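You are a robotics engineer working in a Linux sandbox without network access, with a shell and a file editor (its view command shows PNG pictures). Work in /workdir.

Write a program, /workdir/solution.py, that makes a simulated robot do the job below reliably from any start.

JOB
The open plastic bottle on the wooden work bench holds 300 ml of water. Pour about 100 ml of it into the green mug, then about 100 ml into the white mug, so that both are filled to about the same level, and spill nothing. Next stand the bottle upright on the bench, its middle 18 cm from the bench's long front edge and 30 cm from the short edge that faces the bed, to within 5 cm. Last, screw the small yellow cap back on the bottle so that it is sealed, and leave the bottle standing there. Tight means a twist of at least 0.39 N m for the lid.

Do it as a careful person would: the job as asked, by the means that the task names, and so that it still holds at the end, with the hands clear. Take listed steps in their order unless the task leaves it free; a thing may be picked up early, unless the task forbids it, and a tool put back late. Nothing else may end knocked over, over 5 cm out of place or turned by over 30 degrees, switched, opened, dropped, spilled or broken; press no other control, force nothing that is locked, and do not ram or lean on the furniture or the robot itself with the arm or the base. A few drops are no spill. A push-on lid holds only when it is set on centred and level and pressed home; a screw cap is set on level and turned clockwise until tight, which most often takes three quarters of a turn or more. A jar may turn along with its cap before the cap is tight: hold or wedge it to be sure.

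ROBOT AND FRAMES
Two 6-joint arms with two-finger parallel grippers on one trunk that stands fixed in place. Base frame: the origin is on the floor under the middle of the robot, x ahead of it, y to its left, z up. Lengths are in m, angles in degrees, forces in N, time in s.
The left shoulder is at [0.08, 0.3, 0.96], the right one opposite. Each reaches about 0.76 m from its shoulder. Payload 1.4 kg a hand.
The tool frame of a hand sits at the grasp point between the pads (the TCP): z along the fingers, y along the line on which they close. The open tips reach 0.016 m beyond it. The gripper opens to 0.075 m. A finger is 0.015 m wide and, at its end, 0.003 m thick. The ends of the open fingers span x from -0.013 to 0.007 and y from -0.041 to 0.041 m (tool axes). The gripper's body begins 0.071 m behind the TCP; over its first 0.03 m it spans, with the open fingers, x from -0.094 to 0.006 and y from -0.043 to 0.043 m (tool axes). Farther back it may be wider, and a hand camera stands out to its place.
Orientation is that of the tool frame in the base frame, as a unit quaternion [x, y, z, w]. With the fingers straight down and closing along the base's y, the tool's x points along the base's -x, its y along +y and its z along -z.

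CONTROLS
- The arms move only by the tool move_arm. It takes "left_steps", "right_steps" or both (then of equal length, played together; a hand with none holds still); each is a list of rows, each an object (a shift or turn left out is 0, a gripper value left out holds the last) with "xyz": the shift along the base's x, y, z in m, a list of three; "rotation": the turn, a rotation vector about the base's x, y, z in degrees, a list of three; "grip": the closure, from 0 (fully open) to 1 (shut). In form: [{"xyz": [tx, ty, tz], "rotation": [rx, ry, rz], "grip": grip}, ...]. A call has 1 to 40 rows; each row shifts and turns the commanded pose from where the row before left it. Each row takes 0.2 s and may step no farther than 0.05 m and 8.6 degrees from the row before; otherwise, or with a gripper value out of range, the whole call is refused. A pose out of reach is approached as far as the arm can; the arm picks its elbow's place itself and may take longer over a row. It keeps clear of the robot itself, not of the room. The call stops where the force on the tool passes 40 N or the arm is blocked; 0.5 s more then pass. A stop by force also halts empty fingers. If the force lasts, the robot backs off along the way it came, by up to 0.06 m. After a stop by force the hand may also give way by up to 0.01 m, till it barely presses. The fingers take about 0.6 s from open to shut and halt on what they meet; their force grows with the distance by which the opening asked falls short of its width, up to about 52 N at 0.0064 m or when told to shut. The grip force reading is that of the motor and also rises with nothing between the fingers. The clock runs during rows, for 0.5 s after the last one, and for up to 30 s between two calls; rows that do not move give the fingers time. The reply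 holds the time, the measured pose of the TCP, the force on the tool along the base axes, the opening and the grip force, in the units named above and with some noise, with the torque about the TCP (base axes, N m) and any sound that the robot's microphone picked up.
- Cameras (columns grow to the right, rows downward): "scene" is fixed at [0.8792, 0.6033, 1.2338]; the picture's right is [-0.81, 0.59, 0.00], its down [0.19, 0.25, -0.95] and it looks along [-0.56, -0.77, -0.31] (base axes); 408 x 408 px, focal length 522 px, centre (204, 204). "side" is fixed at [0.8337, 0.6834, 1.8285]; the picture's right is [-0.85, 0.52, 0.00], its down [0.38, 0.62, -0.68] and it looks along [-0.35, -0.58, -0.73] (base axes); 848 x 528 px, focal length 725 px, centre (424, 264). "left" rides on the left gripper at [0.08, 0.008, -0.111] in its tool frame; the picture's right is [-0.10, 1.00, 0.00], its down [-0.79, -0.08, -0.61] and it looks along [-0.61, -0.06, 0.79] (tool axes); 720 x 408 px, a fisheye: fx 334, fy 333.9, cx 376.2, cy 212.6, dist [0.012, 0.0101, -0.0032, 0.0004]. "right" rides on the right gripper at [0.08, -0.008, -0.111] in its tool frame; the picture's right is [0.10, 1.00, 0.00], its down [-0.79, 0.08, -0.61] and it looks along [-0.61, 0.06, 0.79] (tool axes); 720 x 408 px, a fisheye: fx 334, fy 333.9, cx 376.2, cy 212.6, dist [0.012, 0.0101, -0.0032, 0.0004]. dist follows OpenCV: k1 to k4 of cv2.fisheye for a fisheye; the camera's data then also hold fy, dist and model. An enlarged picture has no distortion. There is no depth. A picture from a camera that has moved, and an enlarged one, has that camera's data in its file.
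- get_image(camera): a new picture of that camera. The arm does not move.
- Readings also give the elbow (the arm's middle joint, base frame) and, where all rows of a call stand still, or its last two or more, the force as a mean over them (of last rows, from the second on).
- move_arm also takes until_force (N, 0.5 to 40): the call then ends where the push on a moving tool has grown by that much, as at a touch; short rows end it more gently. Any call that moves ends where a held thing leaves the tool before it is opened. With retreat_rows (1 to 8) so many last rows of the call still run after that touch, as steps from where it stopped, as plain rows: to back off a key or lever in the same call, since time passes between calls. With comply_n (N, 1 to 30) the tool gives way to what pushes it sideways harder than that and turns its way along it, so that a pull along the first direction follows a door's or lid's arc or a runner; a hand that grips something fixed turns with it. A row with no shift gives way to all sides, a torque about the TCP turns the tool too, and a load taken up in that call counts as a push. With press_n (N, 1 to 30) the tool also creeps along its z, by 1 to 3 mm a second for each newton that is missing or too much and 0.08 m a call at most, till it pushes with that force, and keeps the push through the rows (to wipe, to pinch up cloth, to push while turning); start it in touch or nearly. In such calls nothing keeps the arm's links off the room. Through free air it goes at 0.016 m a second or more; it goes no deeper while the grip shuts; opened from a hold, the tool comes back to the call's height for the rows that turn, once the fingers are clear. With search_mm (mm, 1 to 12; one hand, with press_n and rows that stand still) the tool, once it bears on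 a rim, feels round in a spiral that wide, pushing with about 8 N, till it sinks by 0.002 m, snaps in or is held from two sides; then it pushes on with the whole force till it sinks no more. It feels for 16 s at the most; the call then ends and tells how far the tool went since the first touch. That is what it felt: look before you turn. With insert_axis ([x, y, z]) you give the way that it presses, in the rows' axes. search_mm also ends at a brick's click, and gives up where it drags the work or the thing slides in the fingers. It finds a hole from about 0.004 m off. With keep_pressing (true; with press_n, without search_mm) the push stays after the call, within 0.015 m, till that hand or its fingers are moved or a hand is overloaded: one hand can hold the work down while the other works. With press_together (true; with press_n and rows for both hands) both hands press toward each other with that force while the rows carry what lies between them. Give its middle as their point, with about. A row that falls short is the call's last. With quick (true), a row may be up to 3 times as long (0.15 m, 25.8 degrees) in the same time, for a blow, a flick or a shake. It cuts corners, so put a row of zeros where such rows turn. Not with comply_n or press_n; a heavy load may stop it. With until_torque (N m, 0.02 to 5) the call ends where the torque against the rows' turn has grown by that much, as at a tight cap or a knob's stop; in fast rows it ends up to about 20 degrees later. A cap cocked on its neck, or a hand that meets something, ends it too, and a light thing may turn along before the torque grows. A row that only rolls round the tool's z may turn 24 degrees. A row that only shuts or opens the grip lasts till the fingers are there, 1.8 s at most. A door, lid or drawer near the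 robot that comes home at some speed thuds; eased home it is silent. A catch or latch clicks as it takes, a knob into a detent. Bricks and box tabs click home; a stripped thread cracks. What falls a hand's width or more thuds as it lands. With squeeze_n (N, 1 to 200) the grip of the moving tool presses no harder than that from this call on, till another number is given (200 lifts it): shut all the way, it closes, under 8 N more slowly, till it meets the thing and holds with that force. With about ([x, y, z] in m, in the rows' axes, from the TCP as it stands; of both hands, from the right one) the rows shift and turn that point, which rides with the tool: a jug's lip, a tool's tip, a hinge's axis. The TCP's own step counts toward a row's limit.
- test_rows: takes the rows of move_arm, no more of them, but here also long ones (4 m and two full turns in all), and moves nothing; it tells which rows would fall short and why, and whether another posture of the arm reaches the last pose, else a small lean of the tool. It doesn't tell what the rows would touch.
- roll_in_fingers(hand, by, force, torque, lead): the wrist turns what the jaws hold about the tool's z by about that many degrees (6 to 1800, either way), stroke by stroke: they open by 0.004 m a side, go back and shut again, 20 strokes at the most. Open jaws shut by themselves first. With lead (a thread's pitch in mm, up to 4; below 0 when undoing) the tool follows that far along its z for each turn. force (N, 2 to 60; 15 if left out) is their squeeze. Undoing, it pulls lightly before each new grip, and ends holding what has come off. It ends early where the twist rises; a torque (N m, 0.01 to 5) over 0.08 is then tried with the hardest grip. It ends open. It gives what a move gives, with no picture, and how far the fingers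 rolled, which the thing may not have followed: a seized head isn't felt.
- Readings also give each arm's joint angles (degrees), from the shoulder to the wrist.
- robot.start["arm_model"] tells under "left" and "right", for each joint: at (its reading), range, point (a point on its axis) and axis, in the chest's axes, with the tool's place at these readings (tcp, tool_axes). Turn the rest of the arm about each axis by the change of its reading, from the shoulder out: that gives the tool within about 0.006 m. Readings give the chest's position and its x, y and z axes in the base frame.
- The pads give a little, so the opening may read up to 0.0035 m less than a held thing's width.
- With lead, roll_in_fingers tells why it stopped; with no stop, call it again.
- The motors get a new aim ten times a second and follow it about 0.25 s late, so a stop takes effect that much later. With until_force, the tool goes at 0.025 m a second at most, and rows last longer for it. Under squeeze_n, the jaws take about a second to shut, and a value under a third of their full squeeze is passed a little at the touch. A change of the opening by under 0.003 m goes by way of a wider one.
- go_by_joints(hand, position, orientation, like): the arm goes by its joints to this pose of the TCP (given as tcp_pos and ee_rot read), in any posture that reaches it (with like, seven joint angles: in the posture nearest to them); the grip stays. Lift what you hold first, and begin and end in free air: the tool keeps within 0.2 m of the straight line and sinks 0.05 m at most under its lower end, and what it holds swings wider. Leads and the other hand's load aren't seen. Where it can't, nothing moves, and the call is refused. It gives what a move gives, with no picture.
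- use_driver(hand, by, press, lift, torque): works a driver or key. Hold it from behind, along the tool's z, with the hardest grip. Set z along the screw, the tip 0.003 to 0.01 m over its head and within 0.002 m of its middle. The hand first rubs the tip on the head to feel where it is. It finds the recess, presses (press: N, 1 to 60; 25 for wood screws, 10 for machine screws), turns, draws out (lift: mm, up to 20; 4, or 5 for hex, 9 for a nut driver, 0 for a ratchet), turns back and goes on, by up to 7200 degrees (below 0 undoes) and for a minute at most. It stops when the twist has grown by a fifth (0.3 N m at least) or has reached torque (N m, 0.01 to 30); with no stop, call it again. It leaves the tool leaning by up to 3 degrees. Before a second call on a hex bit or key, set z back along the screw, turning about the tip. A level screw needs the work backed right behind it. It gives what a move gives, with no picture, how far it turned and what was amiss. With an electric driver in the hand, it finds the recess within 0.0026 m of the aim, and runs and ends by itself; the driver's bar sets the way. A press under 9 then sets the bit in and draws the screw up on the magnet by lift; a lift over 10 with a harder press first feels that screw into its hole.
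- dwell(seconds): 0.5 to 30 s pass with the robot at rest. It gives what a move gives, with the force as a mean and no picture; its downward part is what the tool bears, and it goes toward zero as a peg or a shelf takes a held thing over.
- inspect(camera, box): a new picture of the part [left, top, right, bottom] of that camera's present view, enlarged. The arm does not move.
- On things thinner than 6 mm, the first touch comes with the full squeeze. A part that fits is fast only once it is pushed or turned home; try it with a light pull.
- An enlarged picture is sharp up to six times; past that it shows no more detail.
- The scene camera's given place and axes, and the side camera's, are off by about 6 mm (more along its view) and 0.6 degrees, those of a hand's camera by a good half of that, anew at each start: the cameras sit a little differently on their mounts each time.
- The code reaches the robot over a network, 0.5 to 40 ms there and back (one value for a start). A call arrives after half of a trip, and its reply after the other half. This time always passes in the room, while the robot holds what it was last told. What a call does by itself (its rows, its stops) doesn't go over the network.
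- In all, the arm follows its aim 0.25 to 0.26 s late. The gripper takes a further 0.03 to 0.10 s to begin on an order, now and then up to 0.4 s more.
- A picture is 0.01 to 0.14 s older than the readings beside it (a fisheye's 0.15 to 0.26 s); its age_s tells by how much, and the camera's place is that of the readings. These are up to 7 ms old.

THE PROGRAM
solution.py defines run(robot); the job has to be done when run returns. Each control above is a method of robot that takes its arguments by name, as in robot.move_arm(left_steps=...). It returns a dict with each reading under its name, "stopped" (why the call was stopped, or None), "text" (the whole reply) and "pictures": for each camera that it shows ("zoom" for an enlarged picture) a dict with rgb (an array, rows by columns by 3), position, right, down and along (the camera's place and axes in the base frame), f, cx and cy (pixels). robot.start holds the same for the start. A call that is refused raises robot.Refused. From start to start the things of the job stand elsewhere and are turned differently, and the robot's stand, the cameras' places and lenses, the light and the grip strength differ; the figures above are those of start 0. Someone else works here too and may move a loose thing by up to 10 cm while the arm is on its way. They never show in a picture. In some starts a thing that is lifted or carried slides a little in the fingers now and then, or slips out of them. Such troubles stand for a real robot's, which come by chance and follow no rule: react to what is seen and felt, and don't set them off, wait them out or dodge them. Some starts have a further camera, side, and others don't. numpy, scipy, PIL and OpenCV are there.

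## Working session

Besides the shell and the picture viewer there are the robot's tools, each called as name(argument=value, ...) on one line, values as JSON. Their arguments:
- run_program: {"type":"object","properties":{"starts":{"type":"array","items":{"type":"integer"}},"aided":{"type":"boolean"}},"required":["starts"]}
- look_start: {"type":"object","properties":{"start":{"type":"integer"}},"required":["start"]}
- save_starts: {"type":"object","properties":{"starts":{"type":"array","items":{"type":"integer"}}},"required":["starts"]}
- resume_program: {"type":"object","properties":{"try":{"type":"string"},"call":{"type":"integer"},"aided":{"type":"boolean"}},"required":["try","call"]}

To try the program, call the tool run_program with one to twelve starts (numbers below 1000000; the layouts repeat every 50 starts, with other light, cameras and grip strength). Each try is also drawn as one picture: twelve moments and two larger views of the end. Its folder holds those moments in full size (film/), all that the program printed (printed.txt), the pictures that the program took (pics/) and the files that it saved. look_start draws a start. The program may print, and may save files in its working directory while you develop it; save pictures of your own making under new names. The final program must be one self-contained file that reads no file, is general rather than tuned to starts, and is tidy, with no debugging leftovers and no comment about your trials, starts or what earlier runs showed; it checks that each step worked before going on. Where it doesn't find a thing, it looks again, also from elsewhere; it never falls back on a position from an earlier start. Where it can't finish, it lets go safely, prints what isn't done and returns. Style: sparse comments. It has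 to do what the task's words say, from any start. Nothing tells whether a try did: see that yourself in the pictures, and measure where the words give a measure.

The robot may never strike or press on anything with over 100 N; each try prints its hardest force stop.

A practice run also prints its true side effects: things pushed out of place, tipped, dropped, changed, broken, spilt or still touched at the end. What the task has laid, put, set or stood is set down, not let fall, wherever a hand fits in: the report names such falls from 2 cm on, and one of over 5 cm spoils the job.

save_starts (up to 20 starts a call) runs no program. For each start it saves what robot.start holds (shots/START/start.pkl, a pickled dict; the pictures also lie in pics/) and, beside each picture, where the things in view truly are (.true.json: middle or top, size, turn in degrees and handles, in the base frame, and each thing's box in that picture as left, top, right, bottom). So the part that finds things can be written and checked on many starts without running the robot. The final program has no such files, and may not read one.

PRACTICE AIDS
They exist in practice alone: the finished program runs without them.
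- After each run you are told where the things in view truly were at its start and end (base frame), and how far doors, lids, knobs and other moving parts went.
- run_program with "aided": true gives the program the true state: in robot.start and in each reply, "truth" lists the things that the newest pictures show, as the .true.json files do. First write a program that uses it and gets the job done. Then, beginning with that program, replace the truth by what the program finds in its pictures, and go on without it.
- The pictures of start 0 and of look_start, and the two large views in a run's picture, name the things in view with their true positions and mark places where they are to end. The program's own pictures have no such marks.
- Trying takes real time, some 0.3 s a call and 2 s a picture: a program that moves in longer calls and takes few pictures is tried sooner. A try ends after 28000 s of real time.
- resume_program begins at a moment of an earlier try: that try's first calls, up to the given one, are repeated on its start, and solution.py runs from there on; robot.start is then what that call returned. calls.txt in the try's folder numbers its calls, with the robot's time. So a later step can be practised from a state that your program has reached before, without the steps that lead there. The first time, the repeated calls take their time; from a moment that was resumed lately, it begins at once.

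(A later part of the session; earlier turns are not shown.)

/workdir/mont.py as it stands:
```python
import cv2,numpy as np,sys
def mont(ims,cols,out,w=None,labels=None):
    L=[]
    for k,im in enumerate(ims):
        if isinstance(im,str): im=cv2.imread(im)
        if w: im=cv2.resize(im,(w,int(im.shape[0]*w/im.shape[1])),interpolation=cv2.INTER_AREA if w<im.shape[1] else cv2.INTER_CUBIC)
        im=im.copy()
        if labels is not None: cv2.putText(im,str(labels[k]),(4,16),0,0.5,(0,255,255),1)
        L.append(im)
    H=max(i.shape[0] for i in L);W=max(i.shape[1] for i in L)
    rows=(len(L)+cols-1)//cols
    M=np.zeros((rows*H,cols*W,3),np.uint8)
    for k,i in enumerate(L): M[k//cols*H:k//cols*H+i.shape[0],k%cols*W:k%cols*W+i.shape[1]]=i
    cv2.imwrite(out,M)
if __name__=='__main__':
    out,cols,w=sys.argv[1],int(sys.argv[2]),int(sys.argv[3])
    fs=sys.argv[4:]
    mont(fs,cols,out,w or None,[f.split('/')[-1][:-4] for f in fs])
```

```bash
cd /workdir; ls; wc -l src/*.py tmp/base.py tmp/exp4.py tmp/exp6.py dev.py; cat build.sh
```

```text
__pycache__
build.sh
dev.py
lay.py
mont.py
pics
runs
shots
solution.py
src
start0
tmp
   97 src/arm.py
   28 src/devlog.py
  317 src/find.py
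  134 src/kin.py
  173 src/pic.py
  225 src/plan.py
  159 src/ways.py
   30 tmp/base.py
   27 tmp/exp4.py
   30 tmp/exp6.py
   81 dev.py
 1301 total
#!/bin/bash
cd /workdir; cat src/kin.py src/arm.py src/pic.py src/find.py src/plan.py src/ways.py $(ls src/see.py src/task.py 2>/dev/null) src/devlog.py "$@" > solution.py; python3 -m py_compile solution.py
```

```bash
cd /workdir; cat src/kin.py src/arm.py src/pic.py
```

```text
import math
import time
from functools import cached_property

import cv2
import numpy as np
from scipy import ndimage
from scipy.linalg import block_diag
from scipy.optimize import least_squares
from scipy.spatial.transform import Rotation

UP = np.array([0.0, 0.0, 1.0])
SIDES = ("left", "right")
SIGN = {"left": 1.0, "right": -1.0}
OTHER = {"left": "right", "right": "left"}

SHOULDER_Z = 0.96
UPPER_ARM = 0.264
FOREARM = (0.245, 0.06)
WRIST_LINK = 0.074
WRIST_TO_TCP = np.array([0.044, 0.0, 0.1663])
TOOL_AT_ZERO = np.array([[0.0, 0.0, 1.0], [0.0, 1.0, 0.0], [-1.0, 0.0, 0.0]])
JOINT_LOW = np.radians([-140.0, -88.0, -72.0, -88.0, -88.0, -118.0])
JOINT_HIGH = np.radians([140.0, 118.0, 85.0, 88.0, 88.0, 118.0])


def unit(v):
    v = np.asarray(v, float)
    return v / np.linalg.norm(v, axis=-1, keepdims=True)


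def rot_x(a):
    c, s = math.cos(a), math.sin(a)
    return np.array([[1.0, 0.0, 0.0], [0.0, c, -s], [0.0, s, c]])


def rot_y(a):
    c, s = math.cos(a), math.sin(a)
    return np.array([[c, 0.0, s], [0.0, 1.0, 0.0], [-s, 0.0, c]])


def rot_z(a):
    c, s = math.cos(a), math.sin(a)
    return np.array([[c, -s, 0.0], [s, c, 0.0], [0.0, 0.0, 1.0]])


def rot_vec(v):
    return cv2.Rodrigues(np.asarray(v, float))[0]


def rot_log(R):
    return Rotation.from_matrix(R).as_rotvec()


def pose(R, p):
    T = np.eye(4)
    T[:3, :3] = R
    T[:3, 3] = p
    return T


def inverse(T):
    return pose(T[:3, :3].T, -T[:3, :3].T @ T[:3, 3])


def apply(T, points):
    return np.asarray(points, float) @ T[:3, :3].T + T[:3, 3]


def heading(yaw, dip):
    """Tool axes with level jaws, the fingers pointing toward yaw and dipping below the horizon."""
    return rot_z(yaw) @ rot_y(dip) @ TOOL_AT_ZERO


def joints_from_reading(side, reading):
    q = np.radians(np.array(reading, float)[[0, 1, 3, 4, 5, 6]] - [0, 0, 90, 0, 90, 0])
    s = -SIGN[side]
    return q * [s, 1, 1, 1, -s, s]


def chain(side, q):
    """Tool pose, and the points and axes of the six joints."""
    base = np.array([0.06, 0.3 * SIGN[side], SHOULDER_Z])
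    R1 = rot_z(q[0])
    shoulder = base + 0.02 * R1[:, 0]
    R2 = R1 @ rot_y(q[1])
    elbow = shoulder + UPPER_ARM * R2[:, 2]
    R3 = R2 @ rot_y(q[2])
    knuckle = elbow + FOREARM[0] * R3[:, 0] + FOREARM[1] * R3[:, 2]
    R4 = R3 @ rot_y(q[3])
    wrist = knuckle + WRIST_LINK * R4[:, 0]
    R = R4 @ rot_z(q[4]) @ rot_x(q[5]) @ TOOL_AT_ZERO
    points = np.array([base, shoulder, elbow, knuckle, wrist, wrist])
    axes = np.array([UP, R1[:, 1], R1[:, 1], R1[:, 1], R4[:, 2], R[:, 2]])
    return pose(R, wrist + R @ WRIST_TO_TCP), points, axes


def forward(side, q):
    return chain(side, q)[0]


def solve_joints(side, T):
    """Joint angles for a tool pose, or None where the arm is too short."""
    R = T[:3, :3]
    w = T[:3, 3] - R @ WRIST_TO_TCP - [0.06, 0.3 * SIGN[side], SHOULDER_Z]
    yaw = math.atan2(w[1], w[0])
    M = rot_z(-yaw) @ R @ TOOL_AT_ZERO.T
    pitch = math.atan2(-M[2, 0], M[0, 0])
    swing = math.asin(max(-1.0, min(1.0, M[1, 0])))
    roll = math.atan2(-M[1, 2], M[1, 1])
    r = math.hypot(w[0], w[1]) - 0.02 - WRIST_LINK * math.cos(pitch)
    h = w[2] + WRIST_LINK * math.sin(pitch)
    fore = math.hypot(*FOREARM)
    c = (r * r + h * h - UPPER_ARM ** 2 - fore ** 2) / (2 * UPPER_ARM * fore)
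    if abs(c) >= 1:
        return None
    bend = math.acos(c)
    lift = math.atan2(r, h) - math.atan2(fore * math.sin(bend), UPPER_ARM + fore * c)
    elbow = bend - math.atan2(*FOREARM)
    return np.array([yaw, lift, elbow, pitch - lift - elbow, swing, roll])


def joint_margin(q):
    if q is None:
        return -math.pi
    return float(min((q - JOINT_LOW).min(), (JOINT_HIGH - q).min()))


def pose_difference(A, B):
    return np.r_[rot_log(A[:3, :3] @ B[:3, :3].T), A[:3, 3] - B[:3, 3]]


def shifted(T, change):
    return pose(rot_vec(change[:3]) @ T[:3, :3], T[:3, 3] + change[3:])


JOINT_PLAY = np.radians([0.14, 0.03, 0.03, 0.03, 0.05, 0.04])
JOINT_SAG = np.radians([0.0, 0.04, 0.055, 0.28, 0.6, 0.4])
JOINT_STIFFNESS = np.array([80.0, 80.0, 80.0, 9.5, 9.5, 9.5])
NO_LOAD = (0.0, np.zeros(3))
# Spread of an arm model's parameters: joint offsets, camera turn, camera shift, base shift.
MODEL_PRIOR = np.r_[np.radians([0.4, 0.4, 0.4, 2.5, 2.5, 2.5, 0.22, 0.22, 0.22]), 0.003, 0.003, 0.006, [0.02] * 3]


class Arm:
    """One arm: what its motors read, and a fitted model of where its hand truly is."""

    def __init__(self, side, start):
        self.side = side
        self.model = np.zeros(len(MODEL_PRIOR))
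        self.load = NO_LOAD
        self.held = np.zeros((0, 4))
        self.wood = None
        self.play = np.zeros(6)
        self.q = joints_from_reading(side, start[side + "_joint angles"])
        self.read(start)
        self.aim = self.q.copy()
        self.start_torque = self.gravity_torque(self.q, self.load)
        tool, points, axes = chain(side, self.q)
        self.given_mount = inverse(tool) @ camera_pose(start["pictures"][side])
        fingertip_error = np.c_[np.cross(axes, tool[:3, 3] - points).T, np.zeros((3, 6)), np.eye(3)]
        self.prior = np.r_[np.diag(1 / MODEL_PRIOR), fingertip_error / 0.003]

    def read(self, reply, passed=()):
        side = self.side
        q = joints_from_reading(side, reply[side + "_joint angles"])
        T, points, axes = chain(side, q)
        J = np.cross(axes, T[:3, 3] - points).T
        q = q + J.T @ np.linalg.solve(J @ J.T + 0.05 * np.eye(3), reply[side + "_tcp_pos"] - T[:3, 3])
        for step in [np.where(np.abs(p - q) > 0.02, p, np.nan) for p in passed] + [q]:
            step = np.where(np.isnan(step), self.q, step)
            self.play = np.clip(self.play - (step - self.q), -JOINT_PLAY, JOINT_PLAY)
            self.q = step
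        self.opening = reply[side + "_grip_width"]
        self.squeeze = reply[side + "_grasp_force"]
        self.force = np.array(reply[side + "_ft_force"], float)
        self.torque = np.array(reply[side + "_wrist_torque"], float)

    def gravity_torque(self, q, load):
        T, P, axes = chain(self.side, q)
        masses = np.array([1.2, 1.0, 0.45, 0.4, 0.7, load[0]])
        centres = np.array([(P[1] + P[2]) / 2, (P[2] + P[3]) / 2, (P[3] + P[4]) / 2, P[4],
                            P[4] + 0.07 * axes[5], apply(T, load[1])])
        levers = np.array([masses[max(j - 1, 0):] @ (centres[max(j - 1, 0):] - P[j]) for j in range(6)])
        return 9.81 * (levers[:, 0] * axes[:, 1] - levers[:, 1] * axes[:, 0])

    def joint_error(self, q, load):
        return self.model[:6] + JOINT_SAG * (self.gravity_torque(q, load) - self.start_torque)

    def motor_angles(self, joints):
        """What to ask of the motors so that the loaded arm comes to rest at these joint angles."""
        q = joints - self.model[:6]
        burden = self.gravity_torque(joints, self.load) - self.gravity_torque(joints, NO_LOAD)
        return joints - self.joint_error(q, self.load) - burden / JOINT_STIFFNESS

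    def tool_at(self, joints):
        return pose(np.eye(3), self.model[12:]) @ forward(self.side, joints)

    def joints_for(self, tool):
        return solve_joints(self.side, pose(np.eye(3), -self.model[12:]) @ tool)

    @property
    def joints(self):
        return self.q + self.joint_error(self.q, self.load) + self.play

    @property
    def tool(self):
        return self.tool_at(self.joints)

    @property
    def mount_error(self):
        return pose(rot_vec(self.model[6:9]), self.model[9:12])

    @property
    def mount(self):
        return self.given_mount @ self.mount_error

    def bearing(self, point):
        return math.atan2(point[1] - 0.3 * SIGN[self.side], point[0] - 0.06)

    def camera(self, picture):
        """True pose of the camera for a picture, and its derivative by the model's parameters."""
        joints = picture.q + self.joint_error(picture.q, picture.load) + picture.play
        tool, points, axes = chain(self.side, joints)
        T = tool @ inverse(forward(self.side, picture.q)) @ picture.given @ self.mount_error
        J = np.zeros((6, len(MODEL_PRIOR)))
        J[:, :6] = np.c_[axes, np.cross(axes, T[:3, 3] - points)].T
        J[:3, 6:9] = J[3:, 9:12] = T[:3, :3]
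        J[3:, 12:] = np.eye(3)
        T[:3, 3] += self.model[12:]
        return T, J


def camera_pose(data):
    R = Rotation.from_matrix(np.c_[data["right"], data["down"], data["along"]]).as_matrix()
    return pose(R, data["position"])


def box_corners(xs, ys, zs):
    return np.array([[x, y, z] for x in xs for y in ys for z in zs], float)


def hand_solids(opening):
    """Convex pieces of a gripper, as corner points in its tool frame."""
    half = opening / 2
    fingers = [np.r_[box_corners((-0.004, 0.007), (s * half, s * (half + 0.003)), (0.016,)),
                     box_corners((-0.08, 0.008), (s * (half + 0.002), s * (half + 0.025)), (-0.052, -0.068))]
               for s in (1, -1)]
    return fingers + [box_corners((-0.094, 0.006), (-0.045, 0.045), (-0.062, -0.09))]


def sample(image, uv):
    shape = uv.shape[:-1]
    flat = np.ascontiguousarray(uv, np.float32).reshape(-1, 2)
    count = len(flat)
    flat = np.pad(flat, ((0, 1024 - count % 1024), (0, 0))).reshape(-1, 1024, 2)
    out = cv2.remap(image, flat, None, cv2.INTER_LINEAR, borderMode=cv2.BORDER_CONSTANT)
    return out.reshape((-1,) + image.shape[2:])[:count].reshape(shape + image.shape[2:])


def ramp(x, low, high):
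    return np.clip((x - low) / (high - low), 0, 1)


def colour_classes(tint):
    """How far a tint counts as wood, green, pale and yellow."""
    red, blue, light = np.moveaxis(tint, -1, 0)
    green = ramp(-red - 0.45 * blue, 0.15, 0.3) * ramp(-red, 0.17, 0.3)
    pale = ramp(blue, 0.25, 0.45) * ramp(-red, -0.02, 0.08) * (1 - green)
    yellow = ramp(-blue, 0.2, 0.45) * ramp(red, -0.3, -0.2) * ramp(light, -0.8, -0.5)
    wood = ramp(-blue, -0.5, -0.3) * ramp(-np.abs(red), -0.25, -0.15) * ramp(light, -0.9, -0.6)
    return np.stack([wood, green, pale, yellow], -1)


class Picture:
    """A hand camera's picture, with the pose that the camera truly had."""

    def __init__(self, data, arm, other):
        self.rgb = np.asarray(data["rgb"], np.float32)
        self.dist = data.get("dist")
        scale = 0.5 if self.dist is None else 1.0
        self.rgb = cv2.resize(self.rgb, None, fx=scale, fy=scale, interpolation=cv2.INTER_AREA)
        self.smooth = cv2.GaussianBlur(self.rgb, (0, 0), 0.8)
        self.focal = np.array([data["f"], data.get("fy", data["f"])]) * scale
        self.centre = np.array([data["cx"], data["cy"]]) * scale - 0.5
        self.given = camera_pose(data)
        self.arm, self.other = arm, other
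        self.q, self.play, self.load, self.opening = arm.q.copy(), arm.play.copy(), arm.load, arm.opening
        self.other_q, self.other_opening = other.q.copy(), other.opening
        self.T = arm.camera(self)[0]

    @property
    def eye(self):
        return self.T[:3, 3]

    @property
    def tool(self):
        return self.T @ inverse(self.arm.mount)

    def stretch(self, angle):
        return 1 + np.polyval(list(self.dist[::-1]) + [0], angle * angle)

    def project(self, points):
        d = (np.asarray(points) - self.eye) @ self.T[:3, :3]
        if self.dist is None:
            return d[..., :2] / np.maximum(d[..., 2:], 1e-4) * self.focal + self.centre
        r = np.hypot(d[..., 0], d[..., 1]) + 1e-12
        angle = np.minimum(np.arctan2(r, d[..., 2]), 2.0)
        return d[..., :2] * (angle * self.stretch(angle) / r)[..., None] * self.focal + self.centre

    def bearings(self, uv):
        xy = (np.asarray(uv, float) - self.centre) / self.focal
        r = np.linalg.norm(xy, axis=-1, keepdims=True) + 1e-12
        angle = np.arctan(r)
        if self.dist is not None:
            for _ in range(8):
                angle = r / self.stretch(angle)
        return np.concatenate([xy / r * np.sin(angle), np.cos(angle)], -1)

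    def pixel_size(self, points):
        return np.linalg.norm(points - self.eye, axis=-1) / self.focal[0]

    def paint(self, mask, corners):
        """Blank out a convex solid."""
        t = np.linspace(0, 1, 5)[:, None, None, None]
        points = (corners[:, None] * t + corners[None] * (1 - t)).reshape(-1, 3)
        points = points[unit(points - self.eye) @ self.T[:3, 2] > 0.05]
        if len(points) > 2:
            uv = np.clip(self.project(points), -30000, 30000).round().astype(np.int32)
            cv2.fillConvexPoly(mask, cv2.convexHull(uv), 0)

    @cached_property
    def clear(self):
        """1 where the picture shows the room rather than the robot."""
        rows, cols = self.rgb.shape[:2]
        mask = np.ones((rows, cols), np.uint8)
        if self.dist is not None:
            v, u = np.ogrid[:rows, :cols]
            mask[np.hypot(u - self.centre[0], v - self.centre[1]) > 1.1 * self.focal[0]] = 0
        for solid in hand_solids(self.opening):
            self.paint(mask, apply(self.tool, solid))
        joints = self.other_q + self.other.model[:6]
        tool, points = self.other.tool_at(joints), chain(self.other.side, joints)[1]
        wrist = box_corners((-0.085, -0.015), (-0.03, 0.03), (-0.09, -0.2))
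        camera = box_corners((-0.02, 0.102), (-0.012, 0.012), (-0.108, -0.134))
        for solid in hand_solids(self.other_opening) + [wrist, camera]:
            self.paint(mask, apply(tool, solid))
        ball = box_corners(*[(-0.033, 0.033)] * 3)
        for a, b in zip(points[1:4], points[2:5]):
            self.paint(mask, np.r_[a + ball, b + ball])
        size = 5 if self.dist is None else 21
        mask = cv2.erode(mask, cv2.getStructuringElement(cv2.MORPH_ELLIPSE, (size, size)))
        mask[:2] = mask[-2:] = mask[:, :2] = mask[:, -2:] = 0
        return mask

    def shows(self, uv):
        return sample(self.clear, uv) > 0

    def tint(self, rgb):
        """Log colour relative to the bench top: redness, blueness and brightness."""
        haze = 0.12 * self.arm.wood[1]
        return np.log((rgb + haze) / (self.arm.wood + haze)) @ np.float32([[1, 0, 0], [-1, -1, 1], [0, 1, 0]])

    def colours_at(self, points):
        """Colour classes at points in space, and whether the picture shows them."""
        uv = self.project(points)
        return colour_classes(self.tint(sample(self.smooth, uv))), self.shows(uv)

    @cached_property
    def lines(self):
        """Straight edges: the normal of each one's plane of sight, its direction and its length."""
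        grey = self.smooth @ np.float32([0.5, 0.4, 0.1])
        grey = (255 * np.clip(grey / np.percentile(grey, 99), 0, 1) ** 0.7).astype(np.uint8)
        ends = cv2.createLineSegmentDetector(cv2.LSD_REFINE_STD, 0.8, 0.6, 1.2).detect(grey)[0]
        ends = np.zeros((0, 2, 2)) if ends is None else ends.reshape(-1, 2, 2)
        length = np.linalg.norm(ends[:, 0] - ends[:, 1], axis=1)
        keep = (length > 16) & self.shows(ends.mean(1))
        a, b = self.bearings(ends[keep, 0]), self.bearings(ends[keep, 1])
        return unit(np.cross(a, b)), unit(b - a), length[keep]

    def match(self, points, normals, contrast, slack):
        """Seek the picture's edge near each outline point.

        Returns its offset along the normal, a robust weight, whether the point is in view, and whether it fits.
        """
        pixel = self.pixel_size(points)
        reach = max(3, math.ceil(slack / pixel.mean()))
        steps = np.arange(-reach - 3, reach + 3.1, 0.5)
        uv = self.project(points[:, None] + normals[:, None] * (pixel[:, None] * steps)[..., None])
        rgb, shown = sample(self.smooth, uv), self.shows(uv)
        inner, outer = (rgb[:, :-12] + rgb[:, 3:-9]) / 2, (rgb[:, 9:-3] + rgb[:, 12:]) / 2
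        shown = shown[:, :-12] & shown[:, 12:]
        drop = contrast(self.tint(inner), self.tint(outer)) * shown
        best = (np.sqrt(drop.clip(0)) * (1 - 0.3 * (steps[6:-6] / reach) ** 2)).argmax(1)
        change = (outer - inner)[np.arange(len(best)), best]
        slope = (np.gradient(rgb, axis=1) * change[:, None]).sum(2).clip(0) ** 2
        offset = steps[best + 6]
        for _ in range(3):
            window = slope * np.exp(-((steps - offset[:, None]) / 2.0) ** 2) + 1e-9
            offset = window @ steps / window.sum(1)
        seen = shown[:, 2 * reach]
        found = seen & (drop.max(1) > 1) & (np.abs(offset) < reach)
        weight = found / (1 + (offset / (0.3 * reach)) ** 2) / (0.8 * pixel)
        return offset * pixel, weight, seen, found & (np.abs(offset) < 1.5)
```

```bash
cd /workdir; cat src/find.py
```

```text
BENCH_Z = 0.76
MUGS = ("green mug", "white mug")
THINGS = (*MUGS, "bottle", "cap")
WOOD, GREEN, PALE, YELLOW = np.eye(4)
MUG_RADIUS, MUG_HEIGHT = 0.039, 0.095
BOTTLE_RADIUS, BOTTLE_HEIGHT = 0.032, 0.213
CAP_RADIUS, CAP_HEIGHT = 0.016, 0.013
FINGERTIPS = np.array([[0.006, 0.039, 0.0155], [0.006, -0.039, 0.0155]])
# How far a thing's pose may differ from what is expected: turn and shift.
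STANDING = np.array([0.003, 0.003, 0.001, 0.03, 0.03, 0.001])
IN_HAND = np.array([0.15, 0.15, 0.15, 0.02, 0.02, 0.02])


def greener(inner, outer):
    return (outer - inner)[..., 0] / 0.12


def paler(inner, outer):
    return (inner - outer) @ [-2.5, 5.0, 0.0]


def yellower(inner, outer):
    return (outer - inner)[..., 1] / 0.2


def bluer(inner, outer):
    return (inner - outer) @ [-4.0, 4.0, -1.0]


def unlike(inner, outer):
    return np.linalg.norm(inner - outer, axis=-1) / 0.15


def woodier(inner, outer):
    return (colour_classes(inner) - colour_classes(outer)) @ WOOD / 0.45


# Profiles as (radius, height) corners, and how each stands out from what lies behind it.
MUG_PROFILE = [(0.0368, 0.0015), (0.0378, 0.0025), (0.0396, 0.093), (0.039, 0.0944), (0.0376, 0.095)]
LOOKS = {"green mug": (MUG_PROFILE, greener),
         "white mug": (MUG_PROFILE, paler),
         "label": ([(0.032, 0.062), (0.032, 0.111)], paler),
         "ring": ([(0.0156, 0.1965), (0.0156, 0.2005)], yellower),
         "cap": ([(0.0158, 0.0), (0.0156, 0.0108), (0.0142, 0.0125)], yellower)}


def circle_points(radius, height, turn):
    return np.stack(np.broadcast_arrays(radius * np.cos(turn), radius * np.sin(turn), height), -1)


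def outline(profile, T, eye, count=48):
    """Silhouette of a convex solid of revolution: points and outward normals."""
    turn = np.linspace(0, 2 * math.pi, 72, endpoint=False)
    points = apply(T, np.concatenate([circle_points(r, z, turn) for r, z in profile]))
    ahead = unit(points.mean(0) - eye)
    across = unit(np.cross(ahead, T[:3, 2] + 1e-3))
    flat = (points - eye) @ np.c_[across, np.cross(ahead, across)] / ((points - eye) @ ahead)[:, None]
    hull = cv2.convexHull(flat.astype(np.float32), returnPoints=False).ravel()
    hull = np.r_[hull, hull[0]]
    run = np.r_[0, np.cumsum(np.linalg.norm(np.diff(flat[hull], axis=0), axis=1))]
    at = np.interp((np.arange(count) + 0.5) / count * run[-1], run, np.arange(len(run)))
    a, b = points[hull[at.astype(int)]], points[hull[at.astype(int) + 1]]
    edge = a + (b - a) * (at % 1)[:, None]
    return edge, unit(np.cross(b - a, edge - eye))


def band_contours(profile, T, eye, contrasts):
    """The near side of a band round the bottle: its lower edge, its upper edge and its two ends."""
    (radius, low), (_, high) = profile
    local = apply(inverse(T), eye)
    facing, half = math.atan2(local[1], local[0]), math.acos(min(radius / math.hypot(*local[:2]), 0.9))
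    parts = []
    for height, sense in ((low, -1), (high, 1)):
        arc = apply(T, circle_points(radius, height, facing + np.linspace(-0.85, 0.85, 24) * half))
        parts.append((arc, sense * unit(np.cross(np.gradient(arc, axis=0), arc - eye))))
    ends = circle_points(radius, np.linspace(low, high, 12)[2:-2, None], facing + np.array([-half, half])).reshape(-1, 3)
    parts.append((apply(T, ends), unit(ends * [1, 1, 0]) @ T[:3, :3].T))
    return [(*part, contrast) for part, contrast in zip(parts, contrasts)]


def contours(name, T, picture):
    """Edges that a thing should show, each as points, outward normals and a contrast."""
    if name == "bottle":
        return contours("label", T, picture) + contours("ring", T, picture)
    profile, contrast = LOOKS[name]
    if name in ("label", "ring") and picture.dist is None:
        return band_contours(profile, T, picture.eye, [bluer, bluer, unlike] if name == "label" else [yellower] * 3)
    pixels = profile[0][0] / picture.pixel_size(apply(T, profile[0][1] * UP))
    return [(*outline(profile, T, picture.eye, int(np.clip(1.5 * pixels, 16, 80))), contrast)]


def fit_pose(name, T, picture, spread, slack):
    """Pull a thing's outline onto the picture's edges.

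    Returns its pose, the share of the outline that fits, and the share that is in view.
    """
    expected = T
    for reach in slack * np.array([1, 1, 0.5, 0.5, 0.25, 0.25, 0, 0]):
        H, g = np.diag(spread ** -2), pose_difference(expected, T) * spread ** -2
        results = []
        for points, normals, contrast in contours(name, T, picture):
            offset, weight, seen, fits = picture.match(points, normals, contrast, reach)
            J = np.c_[np.cross(points - T[:3, 3], normals), normals] * (weight / (2 + 600 * reach))[:, None]
            H, g = H + J.T @ J, g + J.T @ (offset * weight / (2 + 600 * reach))
            results.append([fits, seen])
        T = shifted(T, np.linalg.solve(H, g))
    return (T, *np.concatenate(results, axis=1).mean(1))


def standing(xy):
    return pose(np.eye(3), [xy[0], xy[1], BENCH_Z])


def probes(name):
    """Colour tests round a standing thing: toward the camera, sideways, height, class weights."""
    if name == "cap":
        around = ((0.04, 0), (-0.04, 0), (0, 0.028), (0, -0.028))
        return [(0, 0, 0.011, 4 * YELLOW)] + [(near, side, 0.007, -YELLOW) for near, side in around]
    if name == "bottle":
        tests = [(0.018, s * 0.025, z, PALE) for s in (-1, 1) for z in (0.07, 0.1)]
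        tests += [(0, s * 0.04, z, -0.5 * PALE) for s in (-1, 1) for z in (0.07, 0.1)]
        return tests + [(-0.02, 0, 0.108, PALE), (0.03, 0, 0.07, PALE), (0, 0, 0.185, -PALE), (0.032, 0, 0.045, -PALE)]
    wall = GREEN if name == "green mug" else PALE
    tests = [(0.03, s * 0.025, z, wall) for s in (-1, 1) for z in (0.02, 0.045, 0.075)]
    tests += [(0, s * 0.052, z, -wall) for s in (-1, 1) for z in (0.03, 0.07)]
    return tests + [(-0.015, 0, 0.095, 2 * PALE), (-0.045, 0, 0.108, -2 * PALE), (0.055, 0, 0, -2 * wall)]


def likeness(name, pictures, places):
    tests = probes(name)
    near, side, height = np.array([test[:3] for test in tests]).T
    weights = np.array([test[3] for test in tests])
    total, count = 0.0, 0.0
    for picture in pictures:
        toward = unit(picture.eye[:2] - places)[:, None]
        xy = places[:, None] + near[:, None] * toward + side[:, None] * (toward[..., ::-1] * [-1, 1])
        colours, seen = picture.colours_at(np.dstack([xy, BENCH_Z + height + 0 * xy[..., 0]]))
        total = total + seen * (colours * weights).sum(2)
        count = count + seen
    return (total / (count + 0.1 * len(pictures))).sum(1) / weights.max(1).clip(0).sum()


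def grid(xs, ys, step):
    return np.stack(np.meshgrid(np.arange(*xs, step), np.arange(*ys, step)), -1).reshape(-1, 2)


def fingertip_bearings(pictures):
    """Directions from a hand's camera to its two fingertips, which stay dark while the background changes."""
    lens = pictures[0]
    red = np.percentile([picture.smooth[..., 0] for picture in pictures], 70, axis=0).astype(np.float32)
    window = np.dstack(np.meshgrid(*[np.arange(-26, 26, 0.2)] * 2))
    tips = []
    for uv in lens.project(apply(lens.tool, FINGERTIPS)):
        patch = sample(red, uv + window)
        blobs = ndimage.label(patch < (np.percentile(patch, 2) + np.median(patch)) / 2)[0]
        finger = window[blobs == 1 + np.bincount(blobs[-1], minlength=2)[1:].argmax()]
        top = finger[:, 1].min()
        tips.append(uv + [finger[finger[:, 1] < top + 1.5, 0].mean(), top])
    return lens.bearings(tips)


class Scene:
    """The bench and the things that stand on it, as the hand cameras' pictures show them."""

    def __init__(self, arms):
        self.arms = arms
        self.yaw = 0.0
        self.edges = None
        self.place = {}
        self.handle = {}

    def on_bench(self, front, end):
        """Point of the bench top at these distances from the front edge and from the end by the bed."""
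        local = np.stack(np.broadcast_arrays(self.edges[0] + front, self.edges[1] + end, BENCH_Z), -1)
        return local @ rot_z(self.yaw).T

    def learn_wood(self, pictures):
        spots = box_corners(np.arange(0.4, 0.7, 0.02), np.arange(-0.2, 0.4, 0.02), [BENCH_Z])
        for arm in self.arms.values():
            views = [(picture, picture.project(spots)) for picture in pictures if picture.arm is arm]
            arm.wood = np.median(np.concatenate([sample(p.smooth, uv)[p.shows(uv)] for p, uv in views]), axis=0)

    def find_yaw(self, pictures):
        normals = np.concatenate([p.lines[0] @ p.T[:3, :3].T for p in pictures])
        lengths = np.concatenate([p.lines[2] for p in pictures]) * (np.abs(normals[:, 2]) > 0.15)
        self.yaw = np.angle(lengths ** 2 @ np.exp(4j * np.arctan2(normals[:, 1], normals[:, 0]))) / 4

    def find_edges(self, pictures):
        """Find the bench's front edge and its right end, the one that faces the bed."""
        axes = rot_z(self.yaw)
        edges, scores = [], []
        for k, across in enumerate((np.arange(0.12, 0.5, 0.004), np.arange(-0.6, -0.1, 0.004))):
            along = np.arange(edges[0] + 0.02, edges[0] + 0.3, 0.01) if k else np.arange(-0.2, 0.5, 0.01)
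            points = across[:, None, None] * axes[:, k] + along[:, None] * axes[:, 1 - k] + BENCH_Z * UP
            total, count = 0.0, 0.0
            for picture in pictures:
                colours, seen = picture.colours_at(points)
                seen = seen[4:] & seen[:-4] & (across[2:-2, None] < picture.eye @ axes[:, k])
                total = total + ((colours[4:] - colours[:-4]) @ WOOD * seen).sum(1)
                count = count + seen.sum(1)
            score = ndimage.uniform_filter1d(total / (count + 15), 3)
            edges.append(across[2 + score.argmax()])
            scores.append(score.max())
        self.edges = np.array(edges) if min(scores) > 0.2 else None

    def measure(self, name, xy, pictures, slack=0.012):
        """Where a thing stands near xy and how well its outline fits there, from 0 to 1."""
        fits = [fit_pose(name, standing(xy), picture, STANDING, slack) for picture in pictures]
        places, good, shown = (np.array(part) for part in zip(*[(T[:2, 3], *shares) for T, *shares in fits]))
        weights = good ** 4 + 1e-9
        return weights @ places / weights.sum(), good.sum() / (shown.sum() + 0.2)

    def search(self, name, pictures, near=None):
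        """The place where a thing's colours and outline fit best, and how well, from 0 to 1."""
        places = self.on_bench(*grid((0.01, 0.56), (0.01, 0.9), 0.008).T)[:, :2]
        if near is not None:
            places = places[np.linalg.norm(places - near, axis=1) < 0.16]
        for other, xy in self.place.items():
            if other != name and "cap" not in (name, other):
                places = places[np.linalg.norm(places - xy, axis=1) > 0.06]
        scores = likeness(name, pictures, places)
        best = (None, 0.0)
        for _ in range(6):
            peak = places[scores.argmax()]
            scores[np.linalg.norm(places - peak, axis=1) < 0.04] = -1
            around = peak + grid((-0.012, 0.013), (-0.012, 0.013), 0.002)
            fine = likeness(name, pictures, around)
            if fine.max() > max(0.15, best[1] ** 2):
                xy, share = self.measure(name, around[fine >= fine.max() - 0.03].mean(0), pictures)
                best = max(best, (xy, math.sqrt(fine.max() * share)), key=lambda found: found[1])
        return best

    def find_handle(self, name, pictures):
        turn = np.radians(np.arange(0, 360, 5))
        points = circle_points(np.array([0.06, 0.07, 0.071, 0.06]), [0.079, 0.066, 0.05, 0.03], turn[:, None])
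        total, count = 0.0, 2.0
        for picture in pictures:
            colours, seen = picture.colours_at(apply(standing(self.place[name]), points))
            total = total + (colours @ (GREEN if name == "green mug" else PALE) * seen).sum(1)
            count = count + seen.sum(1)
        self.handle[name] = turn[ndimage.uniform_filter1d(total / count, 3, mode="wrap").argmax()]

    def line_terms(self, picture, slack):
        """Furniture edges run along the bench's sides or upright: misfits and their derivatives."""
        normal, along, length = picture.lines
        normal, along = normal @ picture.T[:3, :3].T, along @ picture.T[:3, :3].T
        axes = rot_z(self.yaw)
        lever = np.maximum(np.abs(along @ axes), 0.2)
        best = (np.abs(normal @ axes) / lever).argmin(1)
        lever, axes = lever[np.arange(len(best)), best], axes.T[best]
        misfit = (normal * axes).sum(1) / lever
        noise = np.hypot(0.002, 0.35 / length)
        weight = 1 / noise / (1 + (misfit / np.maximum(2 * noise, slack)) ** 2)
        return misfit * weight, np.cross(normal, axes) * (weight / lever)[:, None]

    def landmarks(self, picture):
        for name, xy in self.place.items():
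            for part in contours(name, standing(xy), picture):
                yield (name, *part)
        for k in range(2 * (self.edges is not None)):
            inward, along = rot_z(self.yaw).T[[k, 1 - k]]
            run = np.arange(0.02, (0.9, 0.42)[k], 0.015)
            points = self.on_bench(run * k, run * (1 - k))
            if picture.eye @ inward > self.edges[k] + 0.01:
                yield k, points, unit(np.cross(points - picture.eye, along)) * (2 * k - 1), woodier

    def calibrate(self, pictures, slacks):
        """Fit the arms' models, the pictures' poses, the bench and the things' places all together."""
        sizes = {**dict.fromkeys(pictures, 6), **dict.fromkeys(self.place, 2), "yaw": 1, 0: 1, 1: 1,
                 **dict.fromkeys(self.arms.values(), len(MODEL_PRIOR))}
        ends = np.cumsum(list(sizes.values()))
        slots = {key: np.arange(end - size, end) for (key, size), end in zip(sizes.items(), ends)}
        tie = 1 / np.repeat([math.radians(0.05), 0.0004], 3)
        tips = {arm: fingertip_bearings([p for p in pictures if p.arm is arm]) for arm in self.arms.values()}

        def add(misfit, slopes):
            index = np.concatenate([slots[key] for key in slopes])
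            J = np.column_stack(list(slopes.values()))
            H[np.ix_(index, index)] += J.T @ J
            g[index] += J.T @ misfit

        for slack in slacks:
            H, g = 100.0 * np.eye(ends[-1]), np.zeros(ends[-1])
            for arm in self.arms.values():
                add(arm.prior @ arm.model, {arm: arm.prior})
                for tip, bearing in zip(apply(inverse(arm.mount), FINGERTIPS), tips[arm]):
                    across = (np.eye(3) - np.outer(bearing, bearing)) / 0.0003
                    add(across @ tip, {arm: np.c_[np.zeros((3, 6)), np.cross(across, tip), -across, np.zeros((3, 3))]})
            for picture in pictures:
                expected, slope = picture.arm.camera(picture)
                add(tie * pose_difference(picture.T, expected), {picture: np.diag(tie), picture.arm: -slope * tie[:, None]})
                misfit, slope = self.line_terms(picture, 2 * slack)
                add(misfit, {picture: np.c_[slope, 0 * slope], "yaw": -slope[:, 2]})
                for key, points, normals, contrast in self.landmarks(picture):
                    offset, weight = picture.match(points, normals, contrast, slack)[:2]
                    push = normals * weight[:, None]
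                    slopes = {picture: np.c_[np.cross(points - picture.eye, push), push]}
                    if key in self.place:
                        slopes[key] = -push[:, :2]
                    else:
                        slopes.update({key: -push @ rot_z(self.yaw)[:, key], "yaw": np.cross(push, points)[:, 2]})
                    add(offset * weight, slopes)
            for key in getattr(self, "frozen", ()):  #DEV
                H[slots[key], slots[key]] += 1e12  #DEV
            step = -np.linalg.solve(H, g)
            self.H, self.slots = H, slots  #DEV
            self.yaw += step[slots["yaw"]][0]
            for picture in pictures:
                picture.T = shifted(picture.T, step[slots[picture]])
            for name in self.place:
                self.place[name] = self.place[name] + step[slots[name]]
            for arm in self.arms.values():
                arm.model += step[slots[arm]]
            if self.edges is not None:
                self.edges += step[np.r_[slots[0], slots[1]]]
```

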